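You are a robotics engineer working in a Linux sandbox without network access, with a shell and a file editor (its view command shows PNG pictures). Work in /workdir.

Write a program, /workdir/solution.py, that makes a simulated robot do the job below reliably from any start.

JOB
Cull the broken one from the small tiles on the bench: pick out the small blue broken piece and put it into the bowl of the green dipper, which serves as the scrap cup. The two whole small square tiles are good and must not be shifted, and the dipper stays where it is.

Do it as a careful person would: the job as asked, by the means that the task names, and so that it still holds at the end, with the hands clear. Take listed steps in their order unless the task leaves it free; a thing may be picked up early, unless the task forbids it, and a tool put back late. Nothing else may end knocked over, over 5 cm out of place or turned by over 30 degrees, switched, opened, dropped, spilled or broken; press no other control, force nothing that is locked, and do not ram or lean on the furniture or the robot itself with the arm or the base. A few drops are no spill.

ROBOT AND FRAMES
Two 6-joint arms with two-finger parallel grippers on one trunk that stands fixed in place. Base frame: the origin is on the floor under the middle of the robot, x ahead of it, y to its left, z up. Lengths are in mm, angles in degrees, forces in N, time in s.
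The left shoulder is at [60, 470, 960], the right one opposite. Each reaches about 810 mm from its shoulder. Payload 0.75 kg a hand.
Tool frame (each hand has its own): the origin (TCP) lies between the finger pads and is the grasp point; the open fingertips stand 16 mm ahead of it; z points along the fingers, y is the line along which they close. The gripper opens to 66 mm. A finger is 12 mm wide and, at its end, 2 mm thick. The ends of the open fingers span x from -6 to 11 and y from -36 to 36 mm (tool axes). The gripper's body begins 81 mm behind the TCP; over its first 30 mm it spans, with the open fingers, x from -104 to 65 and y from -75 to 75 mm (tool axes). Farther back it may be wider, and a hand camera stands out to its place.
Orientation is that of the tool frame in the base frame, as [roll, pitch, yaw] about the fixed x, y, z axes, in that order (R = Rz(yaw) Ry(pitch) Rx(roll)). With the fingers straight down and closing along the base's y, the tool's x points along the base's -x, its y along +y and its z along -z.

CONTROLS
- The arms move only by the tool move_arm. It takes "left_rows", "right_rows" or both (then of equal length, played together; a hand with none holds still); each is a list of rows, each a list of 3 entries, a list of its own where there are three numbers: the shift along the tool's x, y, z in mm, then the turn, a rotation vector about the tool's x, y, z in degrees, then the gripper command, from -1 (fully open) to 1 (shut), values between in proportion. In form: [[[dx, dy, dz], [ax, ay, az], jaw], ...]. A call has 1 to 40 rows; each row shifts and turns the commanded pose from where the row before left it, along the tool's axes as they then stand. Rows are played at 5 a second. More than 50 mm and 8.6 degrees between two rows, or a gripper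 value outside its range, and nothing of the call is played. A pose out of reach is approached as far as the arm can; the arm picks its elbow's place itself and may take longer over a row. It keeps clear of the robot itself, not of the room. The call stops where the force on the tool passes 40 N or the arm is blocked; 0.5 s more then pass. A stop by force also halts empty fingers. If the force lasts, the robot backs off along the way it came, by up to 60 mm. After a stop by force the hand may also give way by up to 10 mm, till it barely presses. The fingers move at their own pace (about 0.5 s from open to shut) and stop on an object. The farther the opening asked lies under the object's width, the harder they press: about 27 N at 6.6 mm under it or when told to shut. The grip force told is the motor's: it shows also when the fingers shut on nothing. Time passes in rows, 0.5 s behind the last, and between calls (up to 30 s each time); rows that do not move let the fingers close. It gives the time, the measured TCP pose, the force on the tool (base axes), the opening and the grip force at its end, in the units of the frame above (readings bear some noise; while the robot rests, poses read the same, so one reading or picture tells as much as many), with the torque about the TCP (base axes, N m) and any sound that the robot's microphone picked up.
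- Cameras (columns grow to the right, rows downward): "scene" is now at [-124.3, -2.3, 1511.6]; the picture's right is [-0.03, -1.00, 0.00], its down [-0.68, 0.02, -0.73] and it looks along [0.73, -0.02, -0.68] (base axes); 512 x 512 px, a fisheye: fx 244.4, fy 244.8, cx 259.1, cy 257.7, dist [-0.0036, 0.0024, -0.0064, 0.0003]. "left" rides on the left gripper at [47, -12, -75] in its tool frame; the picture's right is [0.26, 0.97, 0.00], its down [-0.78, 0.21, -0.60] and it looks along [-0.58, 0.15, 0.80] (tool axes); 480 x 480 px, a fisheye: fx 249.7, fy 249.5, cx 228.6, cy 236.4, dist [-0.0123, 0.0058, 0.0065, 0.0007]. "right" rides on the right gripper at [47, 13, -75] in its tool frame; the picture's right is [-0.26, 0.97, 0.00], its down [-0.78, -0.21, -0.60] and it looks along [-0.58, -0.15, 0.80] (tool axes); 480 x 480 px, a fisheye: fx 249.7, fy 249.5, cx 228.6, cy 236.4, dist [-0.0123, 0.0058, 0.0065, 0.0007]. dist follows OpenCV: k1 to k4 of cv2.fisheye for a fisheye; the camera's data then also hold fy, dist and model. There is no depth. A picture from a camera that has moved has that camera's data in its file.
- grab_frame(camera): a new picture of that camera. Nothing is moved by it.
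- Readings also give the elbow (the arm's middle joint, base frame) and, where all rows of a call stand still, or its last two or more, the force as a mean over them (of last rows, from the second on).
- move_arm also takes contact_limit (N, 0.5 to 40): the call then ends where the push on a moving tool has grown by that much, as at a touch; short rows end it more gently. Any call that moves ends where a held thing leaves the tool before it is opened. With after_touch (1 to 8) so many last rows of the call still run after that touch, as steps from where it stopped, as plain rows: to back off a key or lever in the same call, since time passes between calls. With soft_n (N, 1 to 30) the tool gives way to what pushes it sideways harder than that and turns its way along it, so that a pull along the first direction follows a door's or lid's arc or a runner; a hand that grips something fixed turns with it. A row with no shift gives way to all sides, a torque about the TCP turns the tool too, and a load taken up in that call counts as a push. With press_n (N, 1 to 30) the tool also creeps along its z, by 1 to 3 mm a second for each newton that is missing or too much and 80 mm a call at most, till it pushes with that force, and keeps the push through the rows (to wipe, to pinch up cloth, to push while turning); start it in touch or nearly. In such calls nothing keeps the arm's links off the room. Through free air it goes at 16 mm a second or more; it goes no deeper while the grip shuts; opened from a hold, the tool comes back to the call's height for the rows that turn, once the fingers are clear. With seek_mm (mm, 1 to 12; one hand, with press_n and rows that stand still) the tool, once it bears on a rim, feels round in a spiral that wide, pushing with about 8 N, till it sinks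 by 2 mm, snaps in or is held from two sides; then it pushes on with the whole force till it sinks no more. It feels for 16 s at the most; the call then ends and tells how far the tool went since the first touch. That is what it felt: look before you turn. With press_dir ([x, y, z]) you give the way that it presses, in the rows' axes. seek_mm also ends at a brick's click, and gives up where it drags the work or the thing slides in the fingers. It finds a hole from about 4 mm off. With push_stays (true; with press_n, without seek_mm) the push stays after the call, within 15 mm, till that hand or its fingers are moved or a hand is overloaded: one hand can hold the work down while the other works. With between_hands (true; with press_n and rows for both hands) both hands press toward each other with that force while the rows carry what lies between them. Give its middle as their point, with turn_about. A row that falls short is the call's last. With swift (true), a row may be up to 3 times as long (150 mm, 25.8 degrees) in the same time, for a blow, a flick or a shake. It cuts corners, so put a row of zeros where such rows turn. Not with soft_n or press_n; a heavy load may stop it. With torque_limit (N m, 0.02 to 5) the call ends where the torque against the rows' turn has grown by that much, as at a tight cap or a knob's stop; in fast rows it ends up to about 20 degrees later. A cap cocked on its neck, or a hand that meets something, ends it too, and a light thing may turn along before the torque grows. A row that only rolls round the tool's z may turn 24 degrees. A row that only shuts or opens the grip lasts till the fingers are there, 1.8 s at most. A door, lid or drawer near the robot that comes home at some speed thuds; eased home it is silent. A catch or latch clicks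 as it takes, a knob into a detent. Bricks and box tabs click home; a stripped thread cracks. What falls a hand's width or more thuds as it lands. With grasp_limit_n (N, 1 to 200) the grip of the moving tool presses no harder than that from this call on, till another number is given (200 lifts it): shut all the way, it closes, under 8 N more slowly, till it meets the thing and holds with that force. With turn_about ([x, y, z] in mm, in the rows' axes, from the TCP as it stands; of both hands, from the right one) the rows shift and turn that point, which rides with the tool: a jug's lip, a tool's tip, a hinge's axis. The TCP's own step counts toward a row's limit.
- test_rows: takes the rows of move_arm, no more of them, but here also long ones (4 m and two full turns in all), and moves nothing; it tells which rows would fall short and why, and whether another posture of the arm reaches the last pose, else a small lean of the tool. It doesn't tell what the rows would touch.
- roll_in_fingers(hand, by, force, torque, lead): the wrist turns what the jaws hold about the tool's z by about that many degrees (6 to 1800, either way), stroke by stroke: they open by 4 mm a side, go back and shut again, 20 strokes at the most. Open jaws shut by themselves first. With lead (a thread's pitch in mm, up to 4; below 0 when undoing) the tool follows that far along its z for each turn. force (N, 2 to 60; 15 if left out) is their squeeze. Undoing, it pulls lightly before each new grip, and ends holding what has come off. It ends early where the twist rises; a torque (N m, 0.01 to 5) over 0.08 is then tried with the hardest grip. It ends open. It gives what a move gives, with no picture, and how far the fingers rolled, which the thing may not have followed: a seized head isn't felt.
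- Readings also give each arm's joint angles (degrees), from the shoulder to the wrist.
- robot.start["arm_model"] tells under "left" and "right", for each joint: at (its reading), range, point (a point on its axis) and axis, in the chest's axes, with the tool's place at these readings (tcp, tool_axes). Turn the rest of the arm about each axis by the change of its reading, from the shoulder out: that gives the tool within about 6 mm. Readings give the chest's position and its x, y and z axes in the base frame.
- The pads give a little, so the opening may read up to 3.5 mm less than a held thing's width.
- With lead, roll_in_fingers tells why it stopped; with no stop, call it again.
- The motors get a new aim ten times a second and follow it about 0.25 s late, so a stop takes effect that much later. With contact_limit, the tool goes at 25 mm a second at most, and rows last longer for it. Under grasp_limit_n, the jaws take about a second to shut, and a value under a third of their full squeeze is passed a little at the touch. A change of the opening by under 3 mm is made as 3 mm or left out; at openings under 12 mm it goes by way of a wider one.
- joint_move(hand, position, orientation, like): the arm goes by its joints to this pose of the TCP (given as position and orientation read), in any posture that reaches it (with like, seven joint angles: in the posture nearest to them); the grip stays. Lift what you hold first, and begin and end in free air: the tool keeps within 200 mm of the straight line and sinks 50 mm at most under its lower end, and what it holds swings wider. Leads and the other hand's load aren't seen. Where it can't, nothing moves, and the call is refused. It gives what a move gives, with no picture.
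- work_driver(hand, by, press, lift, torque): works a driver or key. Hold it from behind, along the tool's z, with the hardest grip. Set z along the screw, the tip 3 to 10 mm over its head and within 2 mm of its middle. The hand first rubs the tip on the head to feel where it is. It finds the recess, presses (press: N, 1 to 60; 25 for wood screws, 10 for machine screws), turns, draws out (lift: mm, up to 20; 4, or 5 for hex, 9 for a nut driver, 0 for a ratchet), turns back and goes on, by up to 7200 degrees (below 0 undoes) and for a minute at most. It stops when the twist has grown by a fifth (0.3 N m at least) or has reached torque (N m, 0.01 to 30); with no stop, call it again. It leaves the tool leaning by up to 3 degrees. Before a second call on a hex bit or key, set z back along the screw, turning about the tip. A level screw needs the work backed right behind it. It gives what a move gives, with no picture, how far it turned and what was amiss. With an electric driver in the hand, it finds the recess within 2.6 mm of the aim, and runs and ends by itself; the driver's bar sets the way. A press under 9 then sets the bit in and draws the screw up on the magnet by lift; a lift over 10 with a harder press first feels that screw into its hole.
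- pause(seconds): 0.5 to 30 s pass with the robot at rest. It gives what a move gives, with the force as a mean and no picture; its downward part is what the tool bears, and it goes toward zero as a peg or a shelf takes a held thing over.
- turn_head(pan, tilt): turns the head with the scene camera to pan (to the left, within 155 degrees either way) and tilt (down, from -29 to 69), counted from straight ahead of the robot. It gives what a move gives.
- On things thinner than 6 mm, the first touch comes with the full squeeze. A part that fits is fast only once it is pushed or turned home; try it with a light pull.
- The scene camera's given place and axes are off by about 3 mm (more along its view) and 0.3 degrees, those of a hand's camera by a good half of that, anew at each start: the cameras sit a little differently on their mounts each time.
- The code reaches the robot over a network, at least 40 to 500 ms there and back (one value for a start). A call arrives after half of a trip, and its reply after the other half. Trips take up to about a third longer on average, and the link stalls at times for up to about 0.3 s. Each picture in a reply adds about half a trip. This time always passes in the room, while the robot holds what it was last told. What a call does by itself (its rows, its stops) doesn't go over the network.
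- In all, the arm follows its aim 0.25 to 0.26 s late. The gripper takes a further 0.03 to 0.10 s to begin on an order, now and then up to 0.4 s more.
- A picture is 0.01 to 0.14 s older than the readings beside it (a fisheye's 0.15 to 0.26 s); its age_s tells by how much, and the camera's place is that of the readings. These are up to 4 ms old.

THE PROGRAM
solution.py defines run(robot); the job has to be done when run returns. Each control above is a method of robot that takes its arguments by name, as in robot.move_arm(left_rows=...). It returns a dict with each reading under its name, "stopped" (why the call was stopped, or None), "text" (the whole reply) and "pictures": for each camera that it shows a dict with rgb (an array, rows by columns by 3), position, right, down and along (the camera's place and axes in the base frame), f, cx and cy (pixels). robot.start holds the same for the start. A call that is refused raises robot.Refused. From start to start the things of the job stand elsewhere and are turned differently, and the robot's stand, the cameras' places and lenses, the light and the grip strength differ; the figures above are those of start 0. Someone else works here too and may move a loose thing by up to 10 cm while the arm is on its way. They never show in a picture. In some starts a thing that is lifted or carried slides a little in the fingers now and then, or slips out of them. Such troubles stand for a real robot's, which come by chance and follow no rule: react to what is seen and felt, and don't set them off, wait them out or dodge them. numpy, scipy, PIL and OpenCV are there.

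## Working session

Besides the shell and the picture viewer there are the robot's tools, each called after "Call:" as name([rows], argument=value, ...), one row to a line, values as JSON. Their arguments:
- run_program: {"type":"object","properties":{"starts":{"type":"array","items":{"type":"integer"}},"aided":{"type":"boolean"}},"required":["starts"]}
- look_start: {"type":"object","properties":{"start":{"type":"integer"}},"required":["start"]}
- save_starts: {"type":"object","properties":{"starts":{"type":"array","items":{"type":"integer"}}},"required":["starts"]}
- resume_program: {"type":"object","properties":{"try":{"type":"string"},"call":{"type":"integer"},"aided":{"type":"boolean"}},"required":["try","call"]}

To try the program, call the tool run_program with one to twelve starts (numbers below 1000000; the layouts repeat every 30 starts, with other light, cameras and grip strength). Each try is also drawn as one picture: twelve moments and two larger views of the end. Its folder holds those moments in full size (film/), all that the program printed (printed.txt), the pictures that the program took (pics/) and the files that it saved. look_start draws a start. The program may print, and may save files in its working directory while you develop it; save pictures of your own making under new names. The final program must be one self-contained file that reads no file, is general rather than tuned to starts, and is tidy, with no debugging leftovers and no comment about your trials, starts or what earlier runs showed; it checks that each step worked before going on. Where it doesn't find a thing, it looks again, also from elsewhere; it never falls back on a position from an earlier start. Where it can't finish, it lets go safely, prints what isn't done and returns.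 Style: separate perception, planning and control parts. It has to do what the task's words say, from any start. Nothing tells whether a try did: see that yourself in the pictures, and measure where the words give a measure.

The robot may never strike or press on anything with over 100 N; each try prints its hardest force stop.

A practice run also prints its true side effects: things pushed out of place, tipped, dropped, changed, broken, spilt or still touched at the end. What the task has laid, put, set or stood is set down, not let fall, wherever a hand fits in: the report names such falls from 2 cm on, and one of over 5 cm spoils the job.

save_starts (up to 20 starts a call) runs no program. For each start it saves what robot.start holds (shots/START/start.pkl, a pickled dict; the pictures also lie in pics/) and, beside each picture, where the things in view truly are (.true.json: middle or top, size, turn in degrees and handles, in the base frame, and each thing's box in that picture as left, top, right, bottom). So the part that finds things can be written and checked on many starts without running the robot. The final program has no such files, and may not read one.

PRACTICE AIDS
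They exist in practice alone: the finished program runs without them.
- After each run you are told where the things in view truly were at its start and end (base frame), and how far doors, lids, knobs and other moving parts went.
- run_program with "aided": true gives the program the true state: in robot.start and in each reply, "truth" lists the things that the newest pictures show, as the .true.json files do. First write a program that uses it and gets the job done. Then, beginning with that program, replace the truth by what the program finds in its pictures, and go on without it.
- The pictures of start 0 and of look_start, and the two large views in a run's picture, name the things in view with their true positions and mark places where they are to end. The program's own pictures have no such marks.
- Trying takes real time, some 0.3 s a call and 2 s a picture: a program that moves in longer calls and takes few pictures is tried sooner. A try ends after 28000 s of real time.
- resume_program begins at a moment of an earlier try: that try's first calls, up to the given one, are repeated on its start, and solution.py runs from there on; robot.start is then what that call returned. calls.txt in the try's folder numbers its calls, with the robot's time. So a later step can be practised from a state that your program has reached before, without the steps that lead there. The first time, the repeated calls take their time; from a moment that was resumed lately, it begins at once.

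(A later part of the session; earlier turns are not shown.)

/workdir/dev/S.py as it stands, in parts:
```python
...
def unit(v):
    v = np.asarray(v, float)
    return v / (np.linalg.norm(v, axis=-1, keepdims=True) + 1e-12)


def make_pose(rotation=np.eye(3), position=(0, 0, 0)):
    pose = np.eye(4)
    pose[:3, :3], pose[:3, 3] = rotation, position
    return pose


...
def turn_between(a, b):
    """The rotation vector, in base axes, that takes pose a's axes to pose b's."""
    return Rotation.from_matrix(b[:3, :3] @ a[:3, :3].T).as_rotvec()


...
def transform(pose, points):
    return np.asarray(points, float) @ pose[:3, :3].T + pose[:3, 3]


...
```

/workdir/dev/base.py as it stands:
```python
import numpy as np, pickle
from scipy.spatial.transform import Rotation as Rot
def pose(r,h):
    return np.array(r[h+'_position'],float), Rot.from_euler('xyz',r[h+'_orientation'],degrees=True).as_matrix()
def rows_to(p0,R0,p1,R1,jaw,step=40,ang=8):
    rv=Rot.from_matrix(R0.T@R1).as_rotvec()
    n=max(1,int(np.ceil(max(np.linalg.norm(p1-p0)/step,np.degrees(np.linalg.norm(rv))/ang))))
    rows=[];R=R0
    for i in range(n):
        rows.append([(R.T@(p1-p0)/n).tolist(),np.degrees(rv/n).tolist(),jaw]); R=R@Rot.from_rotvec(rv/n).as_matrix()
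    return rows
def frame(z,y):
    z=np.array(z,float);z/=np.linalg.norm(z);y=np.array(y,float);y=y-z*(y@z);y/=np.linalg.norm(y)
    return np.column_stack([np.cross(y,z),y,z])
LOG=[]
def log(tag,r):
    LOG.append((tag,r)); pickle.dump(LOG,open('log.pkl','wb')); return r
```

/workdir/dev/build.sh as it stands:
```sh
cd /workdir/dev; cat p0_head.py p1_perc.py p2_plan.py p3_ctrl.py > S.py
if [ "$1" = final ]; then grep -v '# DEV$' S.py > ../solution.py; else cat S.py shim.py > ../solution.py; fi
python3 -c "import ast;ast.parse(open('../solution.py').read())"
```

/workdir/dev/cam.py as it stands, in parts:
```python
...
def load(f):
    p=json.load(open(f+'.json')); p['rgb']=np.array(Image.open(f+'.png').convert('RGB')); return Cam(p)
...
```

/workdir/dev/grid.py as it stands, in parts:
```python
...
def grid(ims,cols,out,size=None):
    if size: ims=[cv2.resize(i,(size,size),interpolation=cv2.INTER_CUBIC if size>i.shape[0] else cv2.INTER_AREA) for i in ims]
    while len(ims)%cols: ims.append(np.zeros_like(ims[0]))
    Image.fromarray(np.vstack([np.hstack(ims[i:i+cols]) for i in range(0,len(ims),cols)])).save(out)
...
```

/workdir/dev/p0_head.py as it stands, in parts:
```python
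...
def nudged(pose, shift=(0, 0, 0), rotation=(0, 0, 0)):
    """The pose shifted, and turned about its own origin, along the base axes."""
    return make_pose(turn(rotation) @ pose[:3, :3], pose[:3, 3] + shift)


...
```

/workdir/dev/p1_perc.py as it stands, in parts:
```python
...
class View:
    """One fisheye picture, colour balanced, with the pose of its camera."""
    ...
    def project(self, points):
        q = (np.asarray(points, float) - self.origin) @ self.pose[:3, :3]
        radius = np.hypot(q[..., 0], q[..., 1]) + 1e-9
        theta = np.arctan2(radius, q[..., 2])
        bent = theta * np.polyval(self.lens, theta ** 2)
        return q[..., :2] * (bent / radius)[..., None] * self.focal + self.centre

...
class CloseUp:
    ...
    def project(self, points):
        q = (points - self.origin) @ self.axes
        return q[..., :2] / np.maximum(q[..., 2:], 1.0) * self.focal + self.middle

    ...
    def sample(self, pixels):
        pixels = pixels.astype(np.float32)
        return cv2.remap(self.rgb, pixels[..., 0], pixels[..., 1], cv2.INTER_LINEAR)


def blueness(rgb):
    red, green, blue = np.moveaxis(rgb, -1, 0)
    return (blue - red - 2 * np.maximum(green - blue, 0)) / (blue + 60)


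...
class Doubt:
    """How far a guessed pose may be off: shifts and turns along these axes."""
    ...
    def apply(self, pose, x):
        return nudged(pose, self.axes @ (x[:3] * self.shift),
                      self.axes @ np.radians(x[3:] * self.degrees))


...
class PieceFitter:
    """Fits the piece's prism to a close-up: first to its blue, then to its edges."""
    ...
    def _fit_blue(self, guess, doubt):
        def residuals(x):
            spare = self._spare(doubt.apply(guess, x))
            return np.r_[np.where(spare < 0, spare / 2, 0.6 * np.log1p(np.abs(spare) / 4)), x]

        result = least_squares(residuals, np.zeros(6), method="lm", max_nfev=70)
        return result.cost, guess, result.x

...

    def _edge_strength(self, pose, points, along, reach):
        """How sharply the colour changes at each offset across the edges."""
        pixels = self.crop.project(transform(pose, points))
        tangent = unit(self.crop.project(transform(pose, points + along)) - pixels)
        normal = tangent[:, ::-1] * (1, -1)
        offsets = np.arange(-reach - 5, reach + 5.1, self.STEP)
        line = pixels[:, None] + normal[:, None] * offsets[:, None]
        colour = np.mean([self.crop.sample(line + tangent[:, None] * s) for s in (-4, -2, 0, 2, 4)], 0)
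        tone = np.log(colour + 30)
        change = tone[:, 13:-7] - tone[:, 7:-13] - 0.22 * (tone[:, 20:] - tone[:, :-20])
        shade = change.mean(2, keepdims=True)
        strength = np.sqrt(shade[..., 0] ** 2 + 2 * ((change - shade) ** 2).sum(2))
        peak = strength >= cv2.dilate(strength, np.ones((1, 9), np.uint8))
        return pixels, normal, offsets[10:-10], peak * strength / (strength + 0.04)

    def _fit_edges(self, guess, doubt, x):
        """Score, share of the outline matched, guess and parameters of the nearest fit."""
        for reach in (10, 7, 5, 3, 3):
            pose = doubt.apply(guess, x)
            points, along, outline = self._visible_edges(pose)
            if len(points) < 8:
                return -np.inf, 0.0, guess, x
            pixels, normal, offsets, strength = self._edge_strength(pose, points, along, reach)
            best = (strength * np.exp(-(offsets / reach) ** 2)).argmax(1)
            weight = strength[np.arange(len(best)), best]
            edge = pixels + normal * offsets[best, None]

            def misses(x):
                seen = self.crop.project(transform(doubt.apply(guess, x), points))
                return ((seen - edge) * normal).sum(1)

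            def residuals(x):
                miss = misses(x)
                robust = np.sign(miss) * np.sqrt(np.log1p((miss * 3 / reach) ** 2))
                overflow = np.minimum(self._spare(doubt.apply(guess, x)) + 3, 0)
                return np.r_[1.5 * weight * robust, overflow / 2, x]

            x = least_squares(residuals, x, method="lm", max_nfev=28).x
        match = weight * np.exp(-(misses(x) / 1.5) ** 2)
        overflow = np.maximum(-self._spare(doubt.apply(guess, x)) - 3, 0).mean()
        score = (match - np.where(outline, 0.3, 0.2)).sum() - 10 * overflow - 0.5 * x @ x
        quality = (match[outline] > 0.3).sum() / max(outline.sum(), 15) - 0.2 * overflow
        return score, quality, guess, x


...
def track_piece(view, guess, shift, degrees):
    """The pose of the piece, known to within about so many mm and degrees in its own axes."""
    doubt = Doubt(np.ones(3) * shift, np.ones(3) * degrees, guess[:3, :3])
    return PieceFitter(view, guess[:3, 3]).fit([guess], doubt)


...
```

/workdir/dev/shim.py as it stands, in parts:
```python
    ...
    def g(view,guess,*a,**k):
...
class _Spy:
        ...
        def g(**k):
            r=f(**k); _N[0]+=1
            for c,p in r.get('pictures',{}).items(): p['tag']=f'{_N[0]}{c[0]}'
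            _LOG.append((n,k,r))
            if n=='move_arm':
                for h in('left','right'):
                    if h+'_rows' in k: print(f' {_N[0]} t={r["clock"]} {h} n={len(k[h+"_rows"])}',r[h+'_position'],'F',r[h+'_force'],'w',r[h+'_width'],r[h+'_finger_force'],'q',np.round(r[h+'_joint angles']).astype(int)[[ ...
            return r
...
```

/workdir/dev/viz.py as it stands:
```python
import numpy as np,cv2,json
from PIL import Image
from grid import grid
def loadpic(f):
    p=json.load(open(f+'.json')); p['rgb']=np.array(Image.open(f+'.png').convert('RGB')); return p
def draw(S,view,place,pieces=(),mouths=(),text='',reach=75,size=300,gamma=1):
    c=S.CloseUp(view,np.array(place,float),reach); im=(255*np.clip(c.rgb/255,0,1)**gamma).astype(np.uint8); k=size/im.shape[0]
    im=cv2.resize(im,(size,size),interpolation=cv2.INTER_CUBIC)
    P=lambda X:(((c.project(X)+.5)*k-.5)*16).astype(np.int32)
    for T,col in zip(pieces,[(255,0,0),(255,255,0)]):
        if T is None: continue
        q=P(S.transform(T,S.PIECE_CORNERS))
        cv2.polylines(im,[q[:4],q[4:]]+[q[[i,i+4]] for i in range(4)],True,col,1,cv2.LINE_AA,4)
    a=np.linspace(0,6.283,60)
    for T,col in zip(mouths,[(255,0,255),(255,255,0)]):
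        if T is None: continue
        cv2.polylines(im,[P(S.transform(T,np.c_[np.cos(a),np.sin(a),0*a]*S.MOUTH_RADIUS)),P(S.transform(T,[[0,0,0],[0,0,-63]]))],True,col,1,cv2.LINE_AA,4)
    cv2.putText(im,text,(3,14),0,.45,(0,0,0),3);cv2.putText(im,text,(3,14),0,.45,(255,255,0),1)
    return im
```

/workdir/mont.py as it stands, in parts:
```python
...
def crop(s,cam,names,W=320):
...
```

View /workdir/runs/007_start0/fits.png

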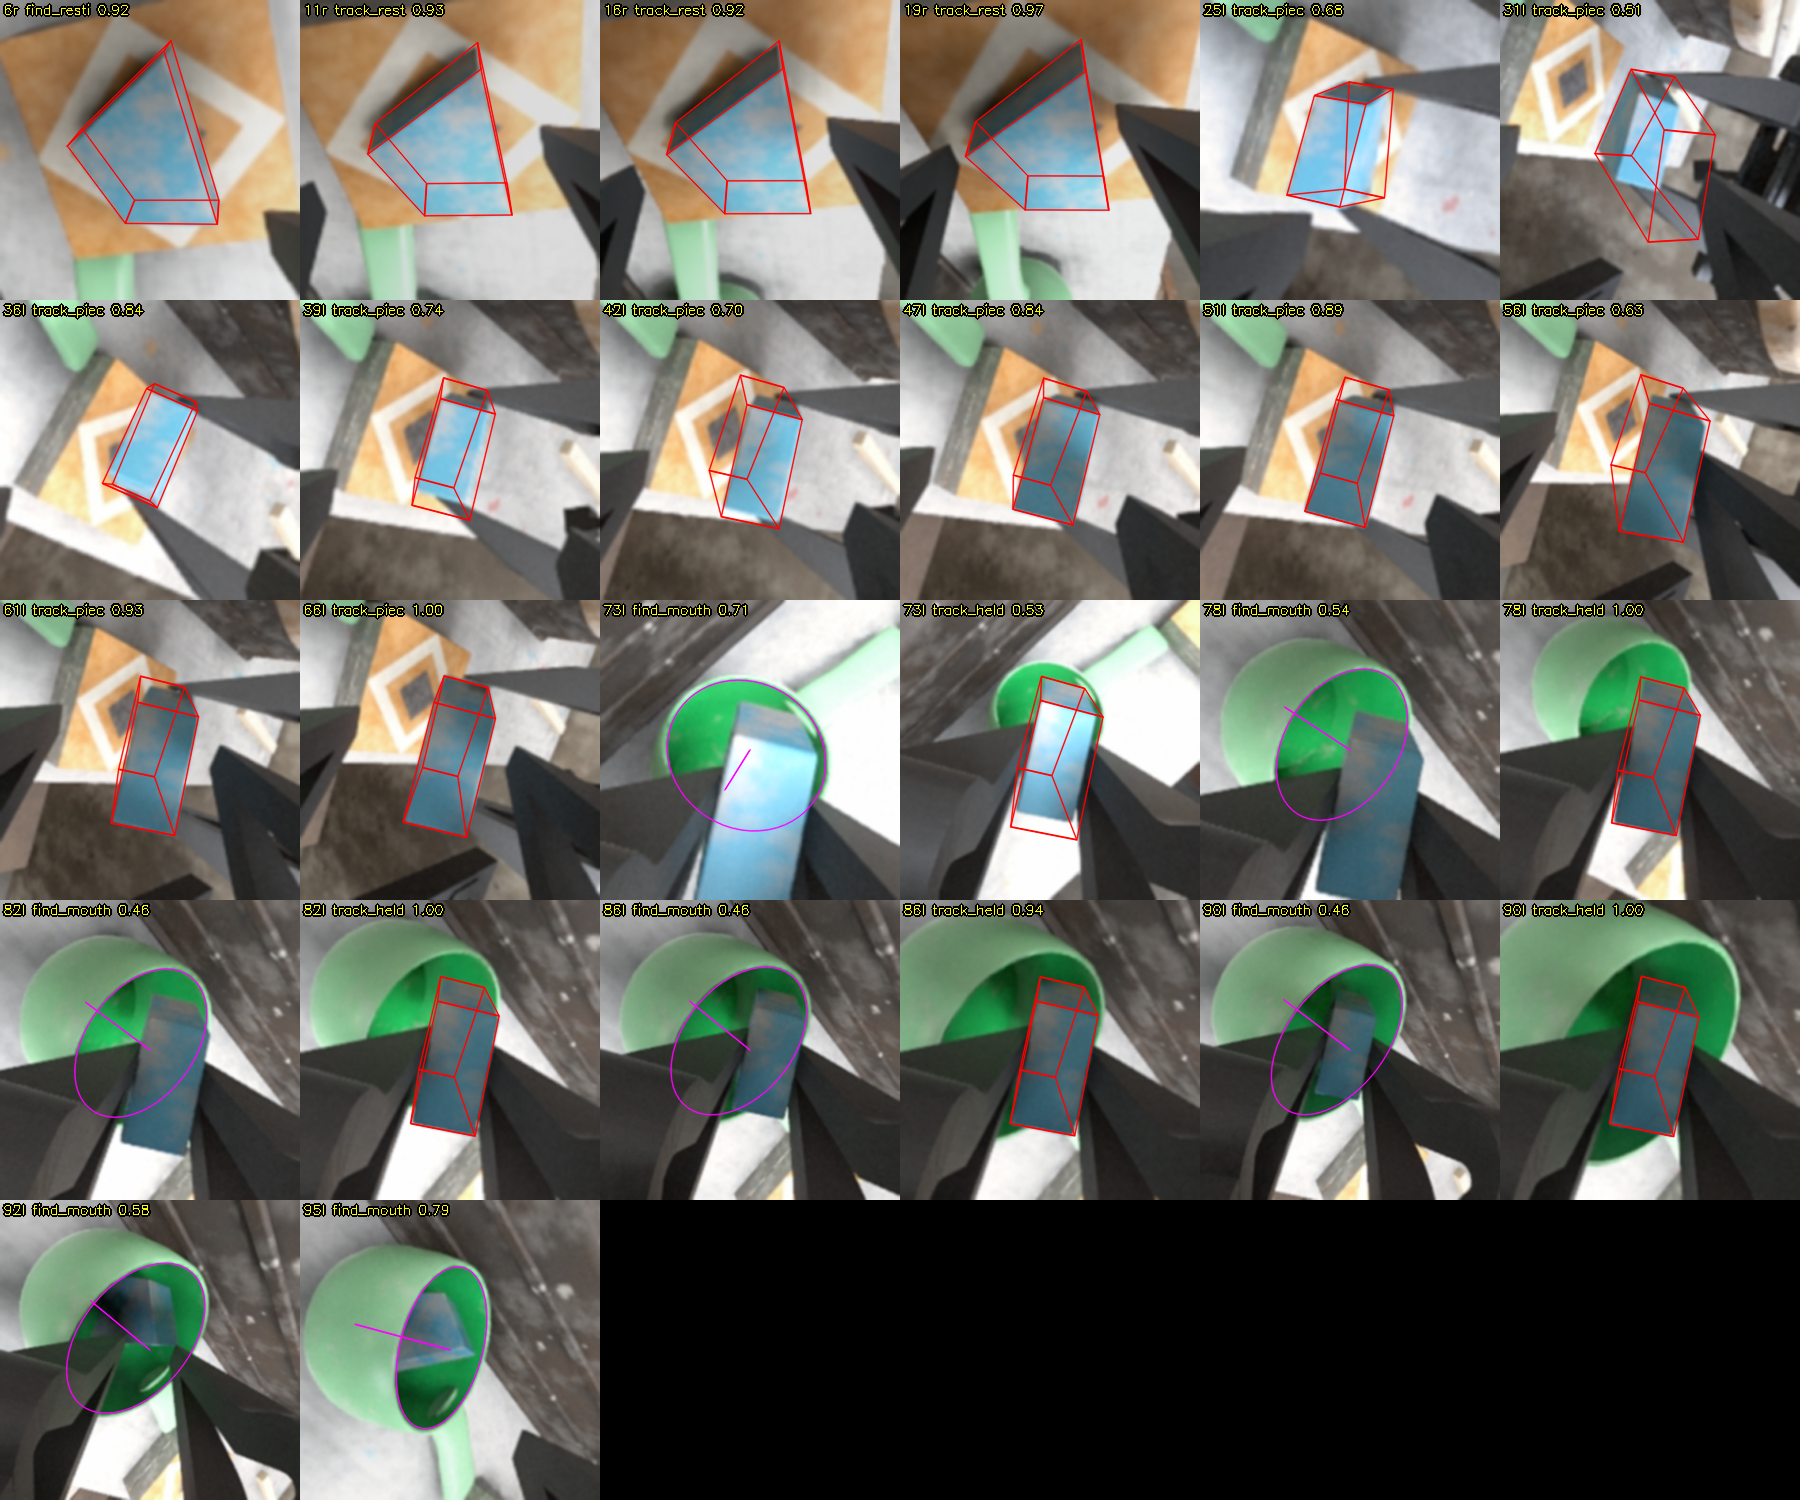

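View /workdir/runs/007_start0/film.png

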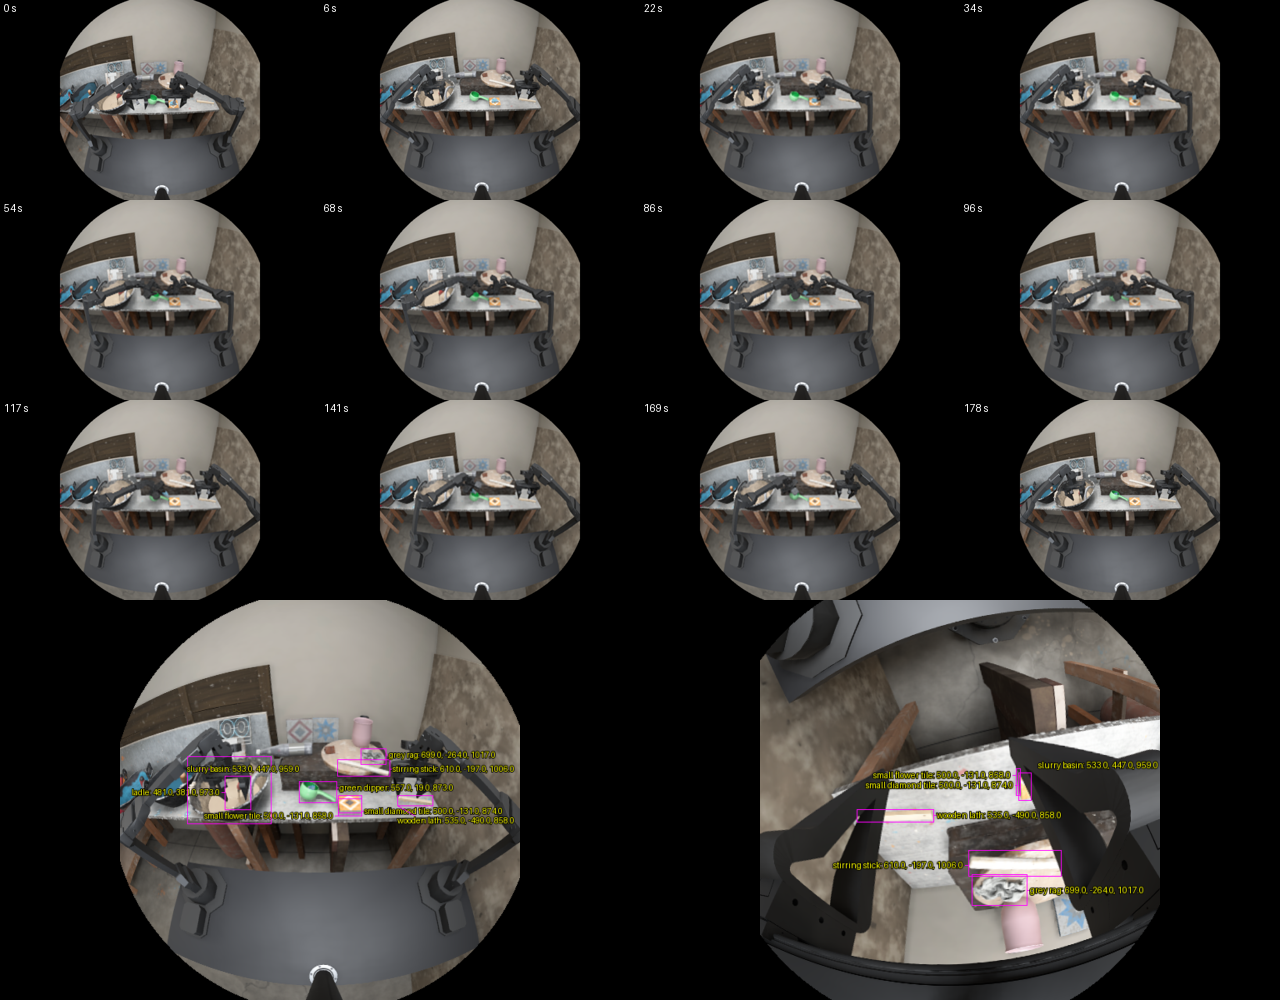

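```bash
cd /workdir; cut -c1-170 runs/007_start0/printed.txt | sed 's/array//g'
```

```text
 1 t=2.5 right n=9 [282.6, -268.2, 1135.9] F [9.2, 10.8, 7.3] w 65.9 0.1 q [ 42  -9  86   0 104  42]   
 2 t=5.0 left n=9 [283.3, 268.0, 1136.6] F [10.9, -11.9, 7.8] w 65.9 0.0 q [ 42  -9  86   0 104  42]   
survey [ 506.82415286 -126.45864966  885.        ] [567.02144565  54.95056678 918.43380852] [ 0.0301377  -0.30754385  0.95105652]
 5 t=11.6 right n=21 [487.8, -140.0, 982.8] F [2.7, 3.3, 6.1] w 65.9 0.0 q [ 38  27  68   0  69 -53]   
   [6r] find_resting_piece q=0.92 (([ 497.1, -134.1,  887. ]), ([-9.7, -7.7,  2. ])) 
 7 t=14.6 right n=3 [487.5, -140.4, 981.1] F [3.0, 2.5, 4.9] w 60.1 0.0 q [ 38  27  69   0  69 -53]   
 8 t=17.0 right n=8 [499.0, -156.1, 944.1] F [-10.1, -5.4, -0.1] w 60.1 0.0 q [ 30  31  69  15  70 -68]   
 9 t=18.4 right n=3 [499.3, -157.8, 943.4] F [-16.3, -8.1, -3.6] w 60.1 0.1 q [ 30  31  69  15  70 -68]   
 10 t=19.6 right n=3 [500.0, -158.1, 945.3] F [-16.4, -9.1, -4.3] w 60.1 0.1 q [ 30  31  68  14  70 -68]   
   [11r] track_resting_piece q=0.93 (([ 498.9, -130.8,  891.5]), ([1.8, 3.3, 4.5])) [-0.2  0.3  0. ]
      gap 45 miss [4.3 4.  3.6]
 12 t=22.3 right n=5 [504.9, -149.3, 929.7] F [-14.4, -8.8, -1.3] w 60.1 0.1 q [ 31  34  67  14  69 -67]   
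 13 t=23.6 right n=3 [505.0, -145.9, 930.0] F [1.3, 0.5, 4.0] w 60.1 0.1 q [ 31  34  67  14  69 -67]   
 14 t=24.9 right n=3 [503.7, -146.7, 927.0] F [2.8, 0.9, 1.7] w 60.1 0.0 q [ 31  34  68  14  68 -67]   
 15 t=26.2 right n=3 [502.7, -147.3, 925.7] F [7.1, 4.1, 0.4] w 60.1 0.1 q [ 31  34  68  14  69 -67]   
   [16r] track_resting_piece q=0.92 (([ 500.2, -131.2,  891.1]), ([ 1.3, -0.4, -0.4])) [-0.2  0.3 -0.1]
      gap 22 miss [-0.5  3.4  2.1]
 17 t=28.8 right n=5 [505.1, -143.9, 911.4] F [-9.5, -6.8, 2.3] w 60.1 0.2 q [ 32  35  68  14  67 -67]   
 18 t=30.1 right n=3 [504.9, -140.4, 907.6] F [-6.5, -4.6, 3.3] w 60.1 0.2 q [ 32  36  68  15  66 -68]   
   [19r] track_resting_piece q=0.97 (([ 501.7, -131.5,  890.9]), ([ 1.4, -0.3, -0.3])) [-0.2  0.4  0.2]
      gap 0 miss [-2.1  3.2 -0.6]
 20 t=32.4 right n=3 [505.5, -139.3, 907.3] F [-11.5, -7.9, -0.1] w 43.2 27.1 q [ 32  36  68  15  66 -68]   
 21 t=34.2 right n=6 [494.4, -140.8, 956.2] F [0.1, 0.2, -9.1] w 43.2 26.8 q [ 32  34  62  14  77 -64]   
 22 t=39.4 right n=9 [501.7, -61.3, 1011.7] F [10.5, 6.0, 3.3] w 43.2 26.7 q [ 29  33  68  55  61 -81]   
 23 t=40.9 right n=4 [501.0, -61.5, 999.6] F [14.6, 7.7, 1.3] w 43.2 26.6 q [ 29  33  70  58  59 -84]   
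 24 t=48.8 left n=36 [469.8, 11.9, 1088.1] F [-16.5, 15.9, -6.0] w 65.9 0.1 q [  40   24   65   32   50 -144]   
   [25l] track_piece q=0.68 (([492.6, -41.1, 973.2]), ([ -4.1,   3.3, -18.2])) [-4.7  2.9  3.2]
 26 t=51.3 left n=3 [469.2, 10.8, 1088.8] F [-15.9, 14.6, -6.5] w 51.8 0.2 q [  41   24   64   32   50 -144]   
 27 t=54.2 left n=11 [471.0, 16.4, 1021.0] F [7.0, -4.9, 4.9] w 51.8 0.0 q [  39   24   80   49   36 -160]   
 28 t=55.5 left n=3 [471.6, 20.7, 1013.3] F [10.7, -9.9, 2.0] w 51.8 0.0 q [  39   24   81   49   36 -159]   
 29 t=56.9 left n=3 [471.2, 21.9, 1012.8] F [7.1, -7.1, -2.8] w 51.8 0.1 q [  39   24   81   49   36 -160]   
 30 t=58.2 left n=3 [470.9, 21.9, 1013.1] F [8.9, -6.2, -3.4] w 51.8 0.1 q [  39   24   81   49   36 -160]   
   [31l] track_piece q=0.51 (([482.9, -19.1, 996.2]), ([-9.8, 22. , 23. ])) [17.5 -0.5 11.4]
      gap 60 miss [ 10.5 -26.2  42.1]
 32 t=61.6 left n=9 [450.8, 20.5, 1062.9] F [-5.3, 6.8, -9.7] w 51.8 0.1 q [  48   22   67    3   51 -114]   
 33 t=62.9 left n=3 [450.4, 19.1, 1064.1] F [10.8, -11.4, 6.3] w 51.8 0.1 q [  48   22   67    3   51 -113]   
 34 t=64.2 left n=3 [448.9, 19.6, 1057.2] F [12.9, -15.5, 6.5] w 51.8 0.0 q [  48   22   69    4   50 -114]   
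 35 t=65.5 left n=3 [449.3, 20.1, 1057.2] F [3.6, -4.3, -2.7] w 51.8 0.2 q [  48   22   69    4   50 -114]   
   [36l] track_piece q=0.84 (([490.1, -27.5, 989. ]), ([ 7.2, -8.4, -7.2])) [ -4.8  -3.6 -10.4]
      gap 60 miss [-10.3   8.2 -11.4]
 37 t=68.4 left n=5 [462.7, 21.9, 1047.1] F [14.1, -13.9, 5.4] w 51.8 0.0 q [  44   22   73   20   43 -137]   
 38 t=69.7 left n=3 [462.7, 22.3, 1045.9] F [13.2, -12.8, 4.8] w 51.8 0.1 q [  44   22   74   20   43 -137]   
   [39l] track_piece q=0.74 (([489.8, -26.6, 987.8]), ([-0.3,  0.9, -1.2])) [ 0.6 -0.8 -0.6]
      gap 60 miss [ 1.   0.3 -0.9]
 40 t=72.7 left n=6 [468.6, 8.1, 1034.2] F [-14.3, 15.3, -4.4] w 51.8 0.0 q [  44   25   72   20   41 -137]   
 41 t=74.2 left n=4 [471.1, 4.7, 1022.9] F [-14.4, 14.3, -2.8] w 51.8 0.0 q [  44   26   71   20   40 -137]   
   [42l] track_piece q=0.70 (([491.8, -33.2, 979.1]), ([ 2. , -6.6, -8.6])) [ 5.3 -0.4  1.8]
      gap 30 miss [  3.1  -6.5 -11.2]
 43 t=76.8 left n=4 [474.2, -7.1, 1018.2] F [-16.6, 19.3, -6.5] w 51.8 0.1 q [  47   30   63    9   46 -128]   
 44 t=78.1 left n=3 [473.7, -7.3, 1017.5] F [-5.5, 7.7, -1.7] w 51.8 0.1 q [  47   30   63    9   46 -128]   
 45 t=79.4 left n=3 [472.1, -6.6, 1012.5] F [10.8, -8.8, 6.0] w 51.8 0.1 q [  47   30   64    9   46 -128]   
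 46 t=80.7 left n=3 [471.3, -7.3, 1012.2] F [12.4, -13.4, 5.5] w 51.8 0.0 q [  47   30   64   10   46 -129]   
   [47l] track_piece q=0.84 (([493.4, -39. , 976.5]), ([ 1.6, -5.9, -2.6])) [-0.9  0.1 -2.9]
      gap 30 miss [-3.1 -6.  -1.8]
 48 t=82.8 left n=3 [473.8, -9.8, 1024.0] F [-17.9, 18.7, -7.7] w 51.8 0.0 q [  47   31   62    9   47 -129]   
 49 t=84.3 left n=4 [474.8, -10.2, 1015.7] F [-16.9, 17.7, -5.7] w 51.8 0.0 q [  47   31   62    9   47 -128]   
 50 t=85.6 left n=3 [473.6, -11.6, 1014.6] F [-15.6, 16.5, -4.9] w 51.8 0.0 q [  47   32   62    9   47 -129]   
   [51l] track_piece q=0.89 (([494.4, -40.3, 977.7]), ([ 1. , -1.3,  1.2])) [-2.9 -1.3  1.5]
      gap 30 miss [-1.3  0.7 -0.9]
 52 t=88.3 left n=6 [485.3, -31.6, 994.0] F [-8.4, 7.6, 2.0] w 51.8 0.1 q [  47   35   62   14   40 -133]   
 53 t=89.6 left n=3 [487.1, -29.6, 992.4] F [4.8, -6.8, 5.1] w 51.8 0.1 q [  47   35   62   15   40 -134]   
 54 t=90.9 left n=3 [486.6, -25.8, 983.6] F [1.1, 0.3, 0.8] w 51.8 0.1 q [  47   35   63   14   39 -133]   
 55 t=92.4 left n=4 [483.4, -27.4, 983.2] F [-2.3, 3.5, -4.8] w 51.8 0.1 q [  47   35   63   14   40 -133]   
   [56l] track_piece q=0.63 (([493. , -36.3, 981.7]), ([-1.4,  4. ,  4. ])) [ 1.9  2.1 -2. ]
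      gap 0 miss [-5.6 -7.8 10.3]
 57 t=95.2 left n=4 [482.9, -27.9, 992.1] F [-7.7, 8.1, -8.2] w 51.8 0.0 q [  47   35   61   14   42 -132]   
 58 t=96.5 left n=3 [486.0, -25.2, 992.8] F [12.3, -14.7, -0.8] w 51.8 0.0 q [  46   35   61   14   42 -132]   
 59 t=97.8 left n=3 [486.0, -25.3, 996.6] F [21.2, -22.0, 1.8] w 51.8 0.0 q [  46   35   62   14   41 -133]   
 60 t=99.1 left n=3 [485.4, -23.3, 995.8] F [19.5, -20.5, 1.8] w 51.8 0.1 q [  46   34   62   14   41 -133]   
   [61l] track_piece q=0.93 (([491.1, -39.4, 980.6]), ([-1.8, -3.1, -1.1])) [-3.6  2.5 -0.3]
      gap 0 miss [ 2.3 -3.6 -3. ]
 62 t=101.3 left n=3 [480.7, -26.7, 1008.9] F [-14.8, 11.5, -7.3] w 51.8 0.1 q [  45   34   61   22   44 -138]   
 63 t=102.8 left n=4 [482.5, -25.8, 1005.9] F [-14.5, 12.5, -2.4] w 51.8 0.0 q [  45   35   60   23   44 -139]   
 64 t=104.3 left n=4 [485.3, -25.4, 995.8] F [-9.1, 10.1, 0.7] w 51.8 0.1 q [  45   36   60   22   44 -138]   
 65 t=105.6 left n=3 [483.9, -26.6, 994.3] F [-17.8, 17.2, -3.7] w 51.8 0.0 q [  45   36   60   22   44 -138]   
   [66l] track_piece q=1.00 (([489. , -43.2, 981.2]), ([-2.1, -3.8,  0.6])) [-6.3  2.2 -2.1]
      gap 0 miss [ 1.7 -2.9 -1.9]
 67 t=108.0 left n=3 [483.7, -28.9, 996.1] F [-2.4, 2.0, 2.4] w 18.7 27.3 q [  45   36   60   23   44 -139]   
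 68 t=109.5 right n=3 [500.8, -62.6, 1002.4] F [3.0, 1.3, -0.5] w 65.9 0.0 q [ 29  32  71  57  59 -84]   
 69 t=111.6 right n=7 [503.3, -118.0, 1033.0] F [18.4, 9.3, -1.4] w 65.9 0.1 q [ 23  26  74  57  65 -85]   
 70 t=116.5 right n=21 [282.8, -269.3, 1134.1] F [2.1, -0.1, -8.1] w 65.9 0.2 q [ 42  -9  86   0 104  42]   
 71 t=126.5 left n=40 [526.0, 50.1, 1005.0] F [-11.8, 9.1, -8.8] w 17.3 27.3 q [42 36 52  1 62 96]   
 72 t=129.7 left n=12 [536.6, 73.9, 1020.9] F [-25.0, 20.8, -11.8] w 17.3 27.2 q [ 40  40  41   0  74 160]   
   [73l] find_mouth q=0.71 (([562.4,  56.7, 919.8]), ([-4.6,  1.8,  1.3])) [ 6.  -0.8 -0.5]
   [73l] track_held_piece q=0.53 (([ 543.4,   70.7, 1011.5]), ([ 0.1,  1.2, 11. ])) [ 2.8 -0.4 -0.2]
      plan -1.3482354262699325 7.6273320701763705 (np.float64(22.000014052271354), np.float64(10.580454097416935), np.float64(63.656509842744754), np.float64(101.99234387
 74 t=141.1 left n=40 [532.2, 74.5, 991.5] F [27.1, -25.2, 5.7] w 17.3 27.1 q [ 43  40  45  -9  72 -74]   
 75 t=143.2 left n=7 [531.4, 75.2, 989.5] F [26.5, -24.1, 5.7] w 17.3 26.8 q [  43   39   48  -10   69 -103]   
 76 t=144.7 left n=4 [534.1, 71.7, 992.9] F [-3.9, 3.3, -10.4] w 17.3 26.7 q [  43   39   48  -10   68 -103]   
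 77 t=146.0 left n=3 [535.7, 70.3, 995.6] F [3.2, -1.6, -5.8] w 17.3 27.1 q [  43   39   48  -10   68 -103]   
   [78l] find_mouth q=0.54 (([561.4,  59.1, 918.2]), ([-1. ,  2.4, -1.6])) [ 0.5 -1.5 -0.7]
   [78l] track_held_piece q=1.00 (([543.5,  70.5, 977.2]), ([ 2.1, -2.5, -7.8])) [-0.4  0.1  0.8]
      gap 70 miss [-1.8  1.2 -4.9] 8.5 6.9
 79 t=148.8 left n=6 [544.7, 65.8, 995.1] F [-15.9, 14.0, -3.9] w 17.3 27.2 q [  43   40   48  -10   65 -103]   
 80 t=150.7 left n=6 [548.0, 64.7, 970.3] F [-17.8, 16.3, -5.1] w 17.3 26.8 q [  43   42   47  -11   64 -102]   
 81 t=152.0 left n=3 [546.9, 66.2, 968.5] F [-16.2, 14.5, -4.5] w 17.3 26.6 q [  43   42   47  -10   65 -103]   
   [82l] find_mouth q=0.46 (([560.7,  57.3, 917.9]), ([-0.7, -1.8, -0.2])) [ 0.5 -0.3 -0.1]
   [82l] track_held_piece q=1.00 (([555. ,  65. , 949.4]), ([ 0.4, -0.8, -0.5])) [-0.5 -1.   0.7]
      gap 45 miss [ 1.5 -1.9 -0.7] 9.4 6.2
 83 t=155.2 left n=6 [553.6, 60.0, 943.4] F [-21.3, 19.3, -2.3] w 17.3 26.7 q [  43   46   45  -10   64 -103]   
 84 t=156.5 left n=3 [555.9, 57.4, 944.8] F [-12.1, 10.8, -1.1] w 17.3 26.9 q [  43   46   44  -10   64 -103]   
 85 t=157.8 left n=3 [556.1, 56.7, 945.4] F [2.9, -3.2, 3.8] w 17.3 26.7 q [  43   46   44  -11   64 -102]   
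   [86l] find_mouth q=0.46 (([560. ,  56.1, 918. ]), ([-0.7, -1.2,  0.1])) [-0.4  0.1  0. ]
   [86l] track_held_piece q=0.94 (([564.5,  55.4, 926.1]), ([ 0.2, -0.3,  0.1])) [-0.7 -0.1  0.5]
      gap 20 miss [2.  0.4 1.2] 9.5 6.1
 87 t=160.6 left n=5 [559.9, 53.1, 930.1] F [-12.0, 12.9, -0.5] w 17.3 27.4 q [  43   48   44  -12   63 -101]   
 88 t=161.8 left n=3 [561.4, 52.7, 929.6] F [-1.9, 5.5, 4.0] w 17.3 27.5 q [  43   48   44  -12   62 -101]   
 89 t=163.2 left n=3 [562.3, 52.0, 926.6] F [12.6, -10.6, 9.1] w 17.3 27.0 q [  43   48   44  -11   61 -101]   
   [90l] find_mouth q=0.46 (([568.3,  51. , 919.3]), ([ 8.3, -5.1,  1.3])) [-0.4 -0.1 -0.1]
   [90l] track_held_piece q=1.00 (([570.6,  50. , 906.8]), ([ 0.1, -0.6, -0.6])) [ 0.5 -0.7 -0.6]
      gap 0 miss [-2.6 -8.9 -0.9] 9.1 6.1
 91 t=165.7 left n=3 [558.0, 49.0, 925.3] F [-21.2, 20.5, -3.5] w 25.2 0.1 q [  43   48   44  -10   61 -101]   
   [92l] find_mouth q=0.58 (([565.7,  54.8, 921.1]), ([-2.6,  3.8,  1.8])) [-0.5 -1.9 -0.9]
 93 t=168.8 left n=10 [532.1, 69.9, 980.0] F [19.1, -17.4, 1.6] w 25.2 0.1 q [  43   39   50  -10   66 -102]   
 94 t=170.3 left n=3 [531.0, 70.7, 979.8] F [12.1, -10.4, -1.2] w 65.9 0.0 q [  43   39   51  -10   66 -102]   
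   [95l] find_mouth q=0.79 (([580.4,  56.3, 921.2]), ([14.6,  1.5,  0.1])) [ 4.8 13.4  6.2]
blue 834.0
 96 t=177.4 left n=30 [281.9, 266.4, 1137.4] F [10.3, -9.9, 7.4] w 65.9 0.1 q [ 42  -9  86   0 104  42]   
```

```bash
cd /workdir/dev; python3 - <<'E'
s=open('p1_perc.py').read()
old=s[s.index("    def _edge_strength"):s.index("    def _fit_edges")]
new='''    def _edge_strength(self, pose, points, along, outline, reach):
        """How well each offset across the edges looks like an edge of the piece."""
        pixels = self.crop.project(transform(pose, points))
        tangent = unit(self.crop.project(transform(pose, points + along)) - pixels)
        normal = tangent[:, ::-1] * (1, -1)
        normal *= np.sign(((pixels - self.crop.project(pose[:3, 3])) * normal).sum(1, keepdims=True))
        offsets = np.arange(-reach - 5, reach + 5.1, self.STEP)
        line = pixels[:, None] + normal[:, None] * offsets[:, None]
        colour = np.mean([self.crop.sample(line + tangent[:, None] * s) for s in (-4, -2, 0, 2, 4)], 0)
        tone = np.log(colour + 30)
        change = tone[:, 13:-7] - tone[:, 7:-13] - 0.22 * (tone[:, 20:] - tone[:, :-20])
        shade = change.mean(2, keepdims=True)
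        strength = np.sqrt(shade[..., 0] ** 2 + 2 * ((change - shade) ** 2).sum(2))
        peak = strength >= cv2.dilate(strength, np.ones((1, 9), np.uint8))
        # The piece is blue or grey, never warm or green, and nothing beside it is blue.
        blue = blueness(colour)
        own = np.clip(1 + (blue + 0.08) / 0.15, 0.05, 1)
        foreign = np.clip(1 - (blue - 0.06) / 0.1, 0.2, 1)
        likely = np.minimum(own[:, :-20], own[:, 3:-17]) * np.where(outline[:, None], foreign[:, 20:], own[:, 20:])
        return pixels, normal, offsets[10:-10], peak * likely * strength / (strength + 0.04)

'''
s=s.replace(old,new).replace("self._edge_strength(pose, points, along, reach)","self._edge_strength(pose, points, along, outline, reach)")
open('p1_perc.py','w').write(s)
E
sh build.sh
cat > replay.py <<'E'
import S,pickle,numpy as np,sys,time
from base import pose
from viz import draw,grid
np.set_printoptions(suppress=True,precision=1,linewidth=200)
def views(run):
    st,L,F=pickle.load(open(f'{run}/log.pkl','rb')); last=st; V={}
    M={h:np.linalg.inv(S.make_pose(*pose(st,h)[::-1]))@S.View(st['pictures'][h]).pose for h in('left','right')}
    def mk(p,c,w):
        v=S.View(p,opening=w); v.tool=v.pose@np.linalg.inv(M[c]); return v
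    for i,(n,k,r) in enumerate(L):
        if n=='grab_frame':
            for c,p in r['pictures'].items():
                if c=='scene': V[p['tag']]=lambda p=p:S.View(p)
                else: V[p['tag']]=lambda p=p,c=c,w=last[c+'_width']:mk(p,c,w)
        elif 'left_position' in r: last=r
    return V,F
E
cat > t9.py <<'E'
from replay import *
ims=[]
for run in sys.argv[1:]:
    V,F=views('../runs/'+run); nom=None
    for name,tag,guess,a,T,q in F:
        if name!='track_piece' or tag[-1]!='l' or (run[:3]=='006' and int(tag[:-1])>36): continue
        v=V[tag](); t=time.time()
        if nom is None: nom=guess; cur=guess; sh=12
        r=S.track_piece(v,S.make_pose(nom[:3,:3],cur[:3,3]),sh,5); cur=r.pose; sh=5
        print(run,tag,(r.pose-nom)[:3,3],np.degrees(S.turn_between(nom,r.pose))@nom[:3,:3],round(r.quality,2),round(time.time()-t,1))
        ims.append(draw(S,v,r.pose[:3,3],[r.pose],text=run[3:]+' '+tag,reach=45,size=260,gamma=.8))
grid(ims,7,'../v.png')
E
python3 t9.py 006_start20 007_start20 007_start0
```

```text
006_start20 24l [14.3  5.1  9.4] [-10.5   1.1 -11.6] 0.8 0.5
006_start20 28l [17.3  5.8 15.7] [ -8.7   2.6 -13.2] 0.88 0.5
006_start20 32l [17.9  6.  16.6] [ -8.5   3.4 -12.9] 0.88 0.5
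006_start20 36l [17.   4.8 17. ] [ -9.6  -0.1 -12.1] 0.78 0.4
007_start20 26l [ 6.4 -6.  16.1] [-9.4 -1.3 -4.9] 0.61 0.6
007_start20 30l [ 6.5 -3.7 18.4] [-9.2 -1.1 -3. ] 0.94 0.4
007_start20 32l [ 4.3 -2.6 19.2] [-11.1   0.5  -0.8] 0.81 0.5
007_start20 36l [ 4.5 -2.3 18. ] [-12.3   0.7  -0.5] 0.83 0.4
007_start0 25l [ -4.7   3.8 -21.1] [-2.2  0.5 -0.2] 0.88 0.5
007_start0 31l [-13.1  24.    5.1] [-13.6  14.5  13.3] 0.49 0.9
007_start0 36l [-8.6 15.7  0. ] [-1.7  1.9  0.5] 0.88 0.6
007_start0 39l [ -6.8   3.1 -14.1] [-1.7 -0.2 -0.4] 0.91 0.6
007_start0 42l [ -7.1   2.2 -13.5] [-1.4  2.2 -0.6] 0.93 0.6
007_start0 47l [ -5.8   1.5 -10.9] [-1.8 -0.4 -0.2] 0.88 0.6
007_start0 51l [ -5.7   1.6 -10.3] [-1.9 -0.1 -0.5] 0.95 0.3
007_start0 56l [-7.5  2.7 -9.2] [-1.1  2.9 -2. ] 0.83 0.7
007_start0 61l [ -7.4   0.7 -10.4] [-1.6  0.7  0.6] 1.0 0.4
007_start0 66l [ -7.8   0.7 -10.4] [-1.   0.8 -0.7] 1.0 0.5
```

View /workdir/v.png

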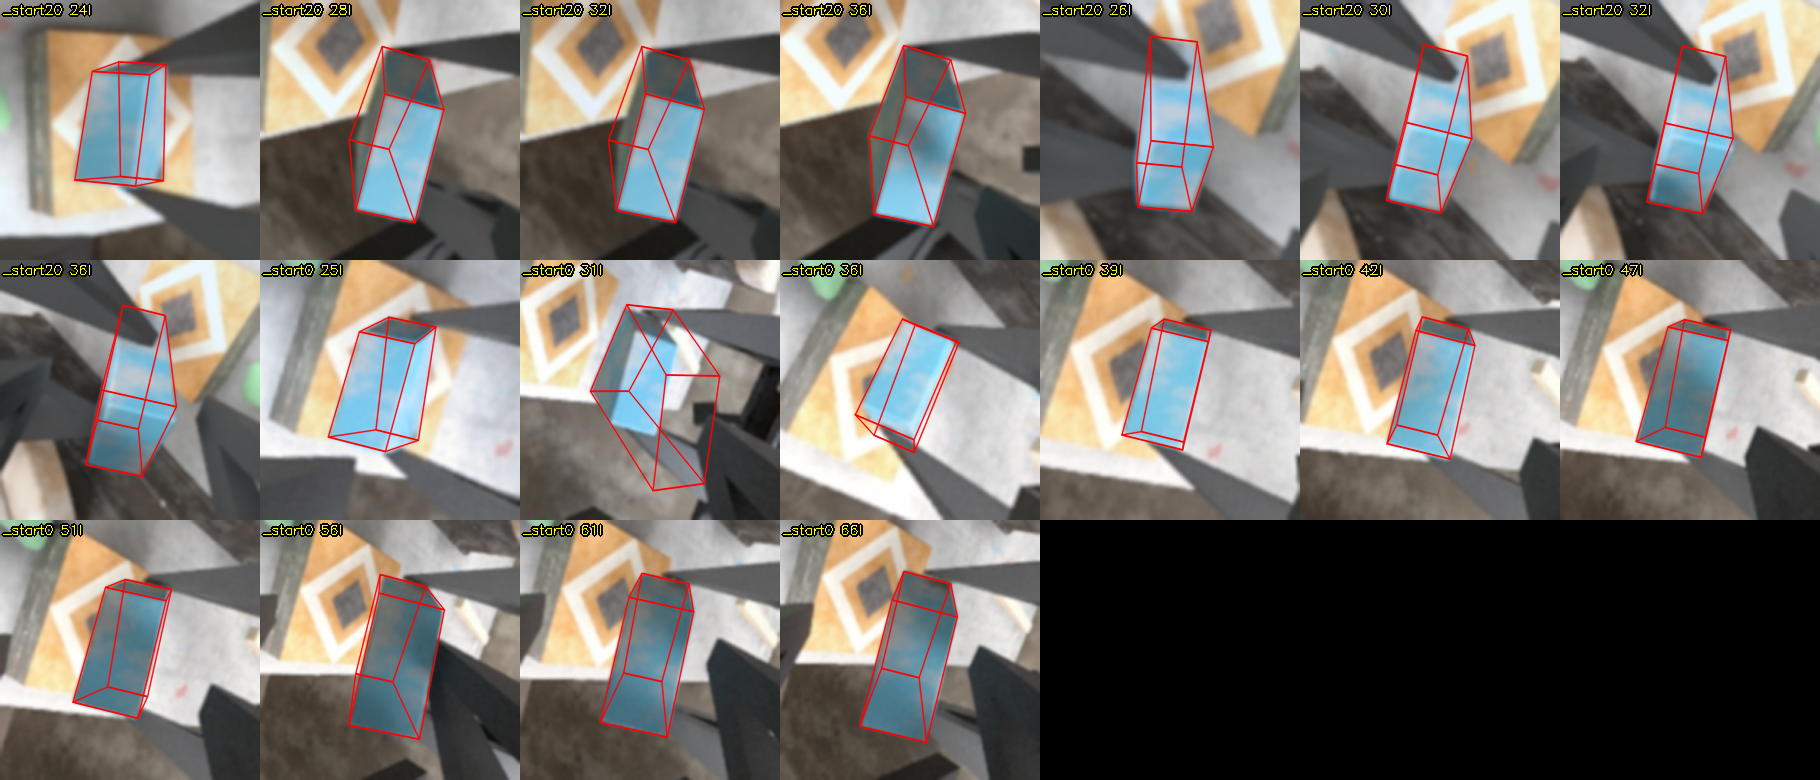

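```bash
cd /workdir/dev; cat > t10.py <<'E'
from replay import *
import cv2
V,F=views('../runs/007_start0'); nom=[f for f in F if f[1]=='25l'][0][2]
v=V['31l'](); g=S.nudged(nom,(-4.7,3.8,-21.1))
f=S.PieceFitter(v,g[:3,3]); d=S.Doubt(np.ones(3)*5,np.ones(3)*5,g[:3,:3])
c,_,x=f._fit_blue(g,d); print(c,x)
ims=[draw(S,v,g[:3,3],[g,d.apply(g,x)],reach=75,size=400)]
m=(np.clip(f.crop.rgb,0,255)).astype(np.uint8); m[f.blue[:,1],f.blue[:,0]]=(255,0,0); ims.append(cv2.resize(m,(400,400)))
for x0 in (x,np.zeros(6)):
    r=f._fit_edges(g,d,x0); print(r[0],r[1],r[3]); ims.append(draw(S,v,g[:3,3],[d.apply(g,r[3])],reach=75,size=400))
grid(ims,4,'../v.png')
E
python3 t10.py
```

```text
38.090891373364016 [-6.4 -2.3  1.4 -1.8  2.8  1.3]
-29.60338088446134 0.43291373227924546 [-6.5 -1.9  1.4 -2.7  3.   2.2]
-62.951512383753254 0.26644847611973854 [-10.4  -1.6  -0.8  -0.6   1.9  -1.7]
```

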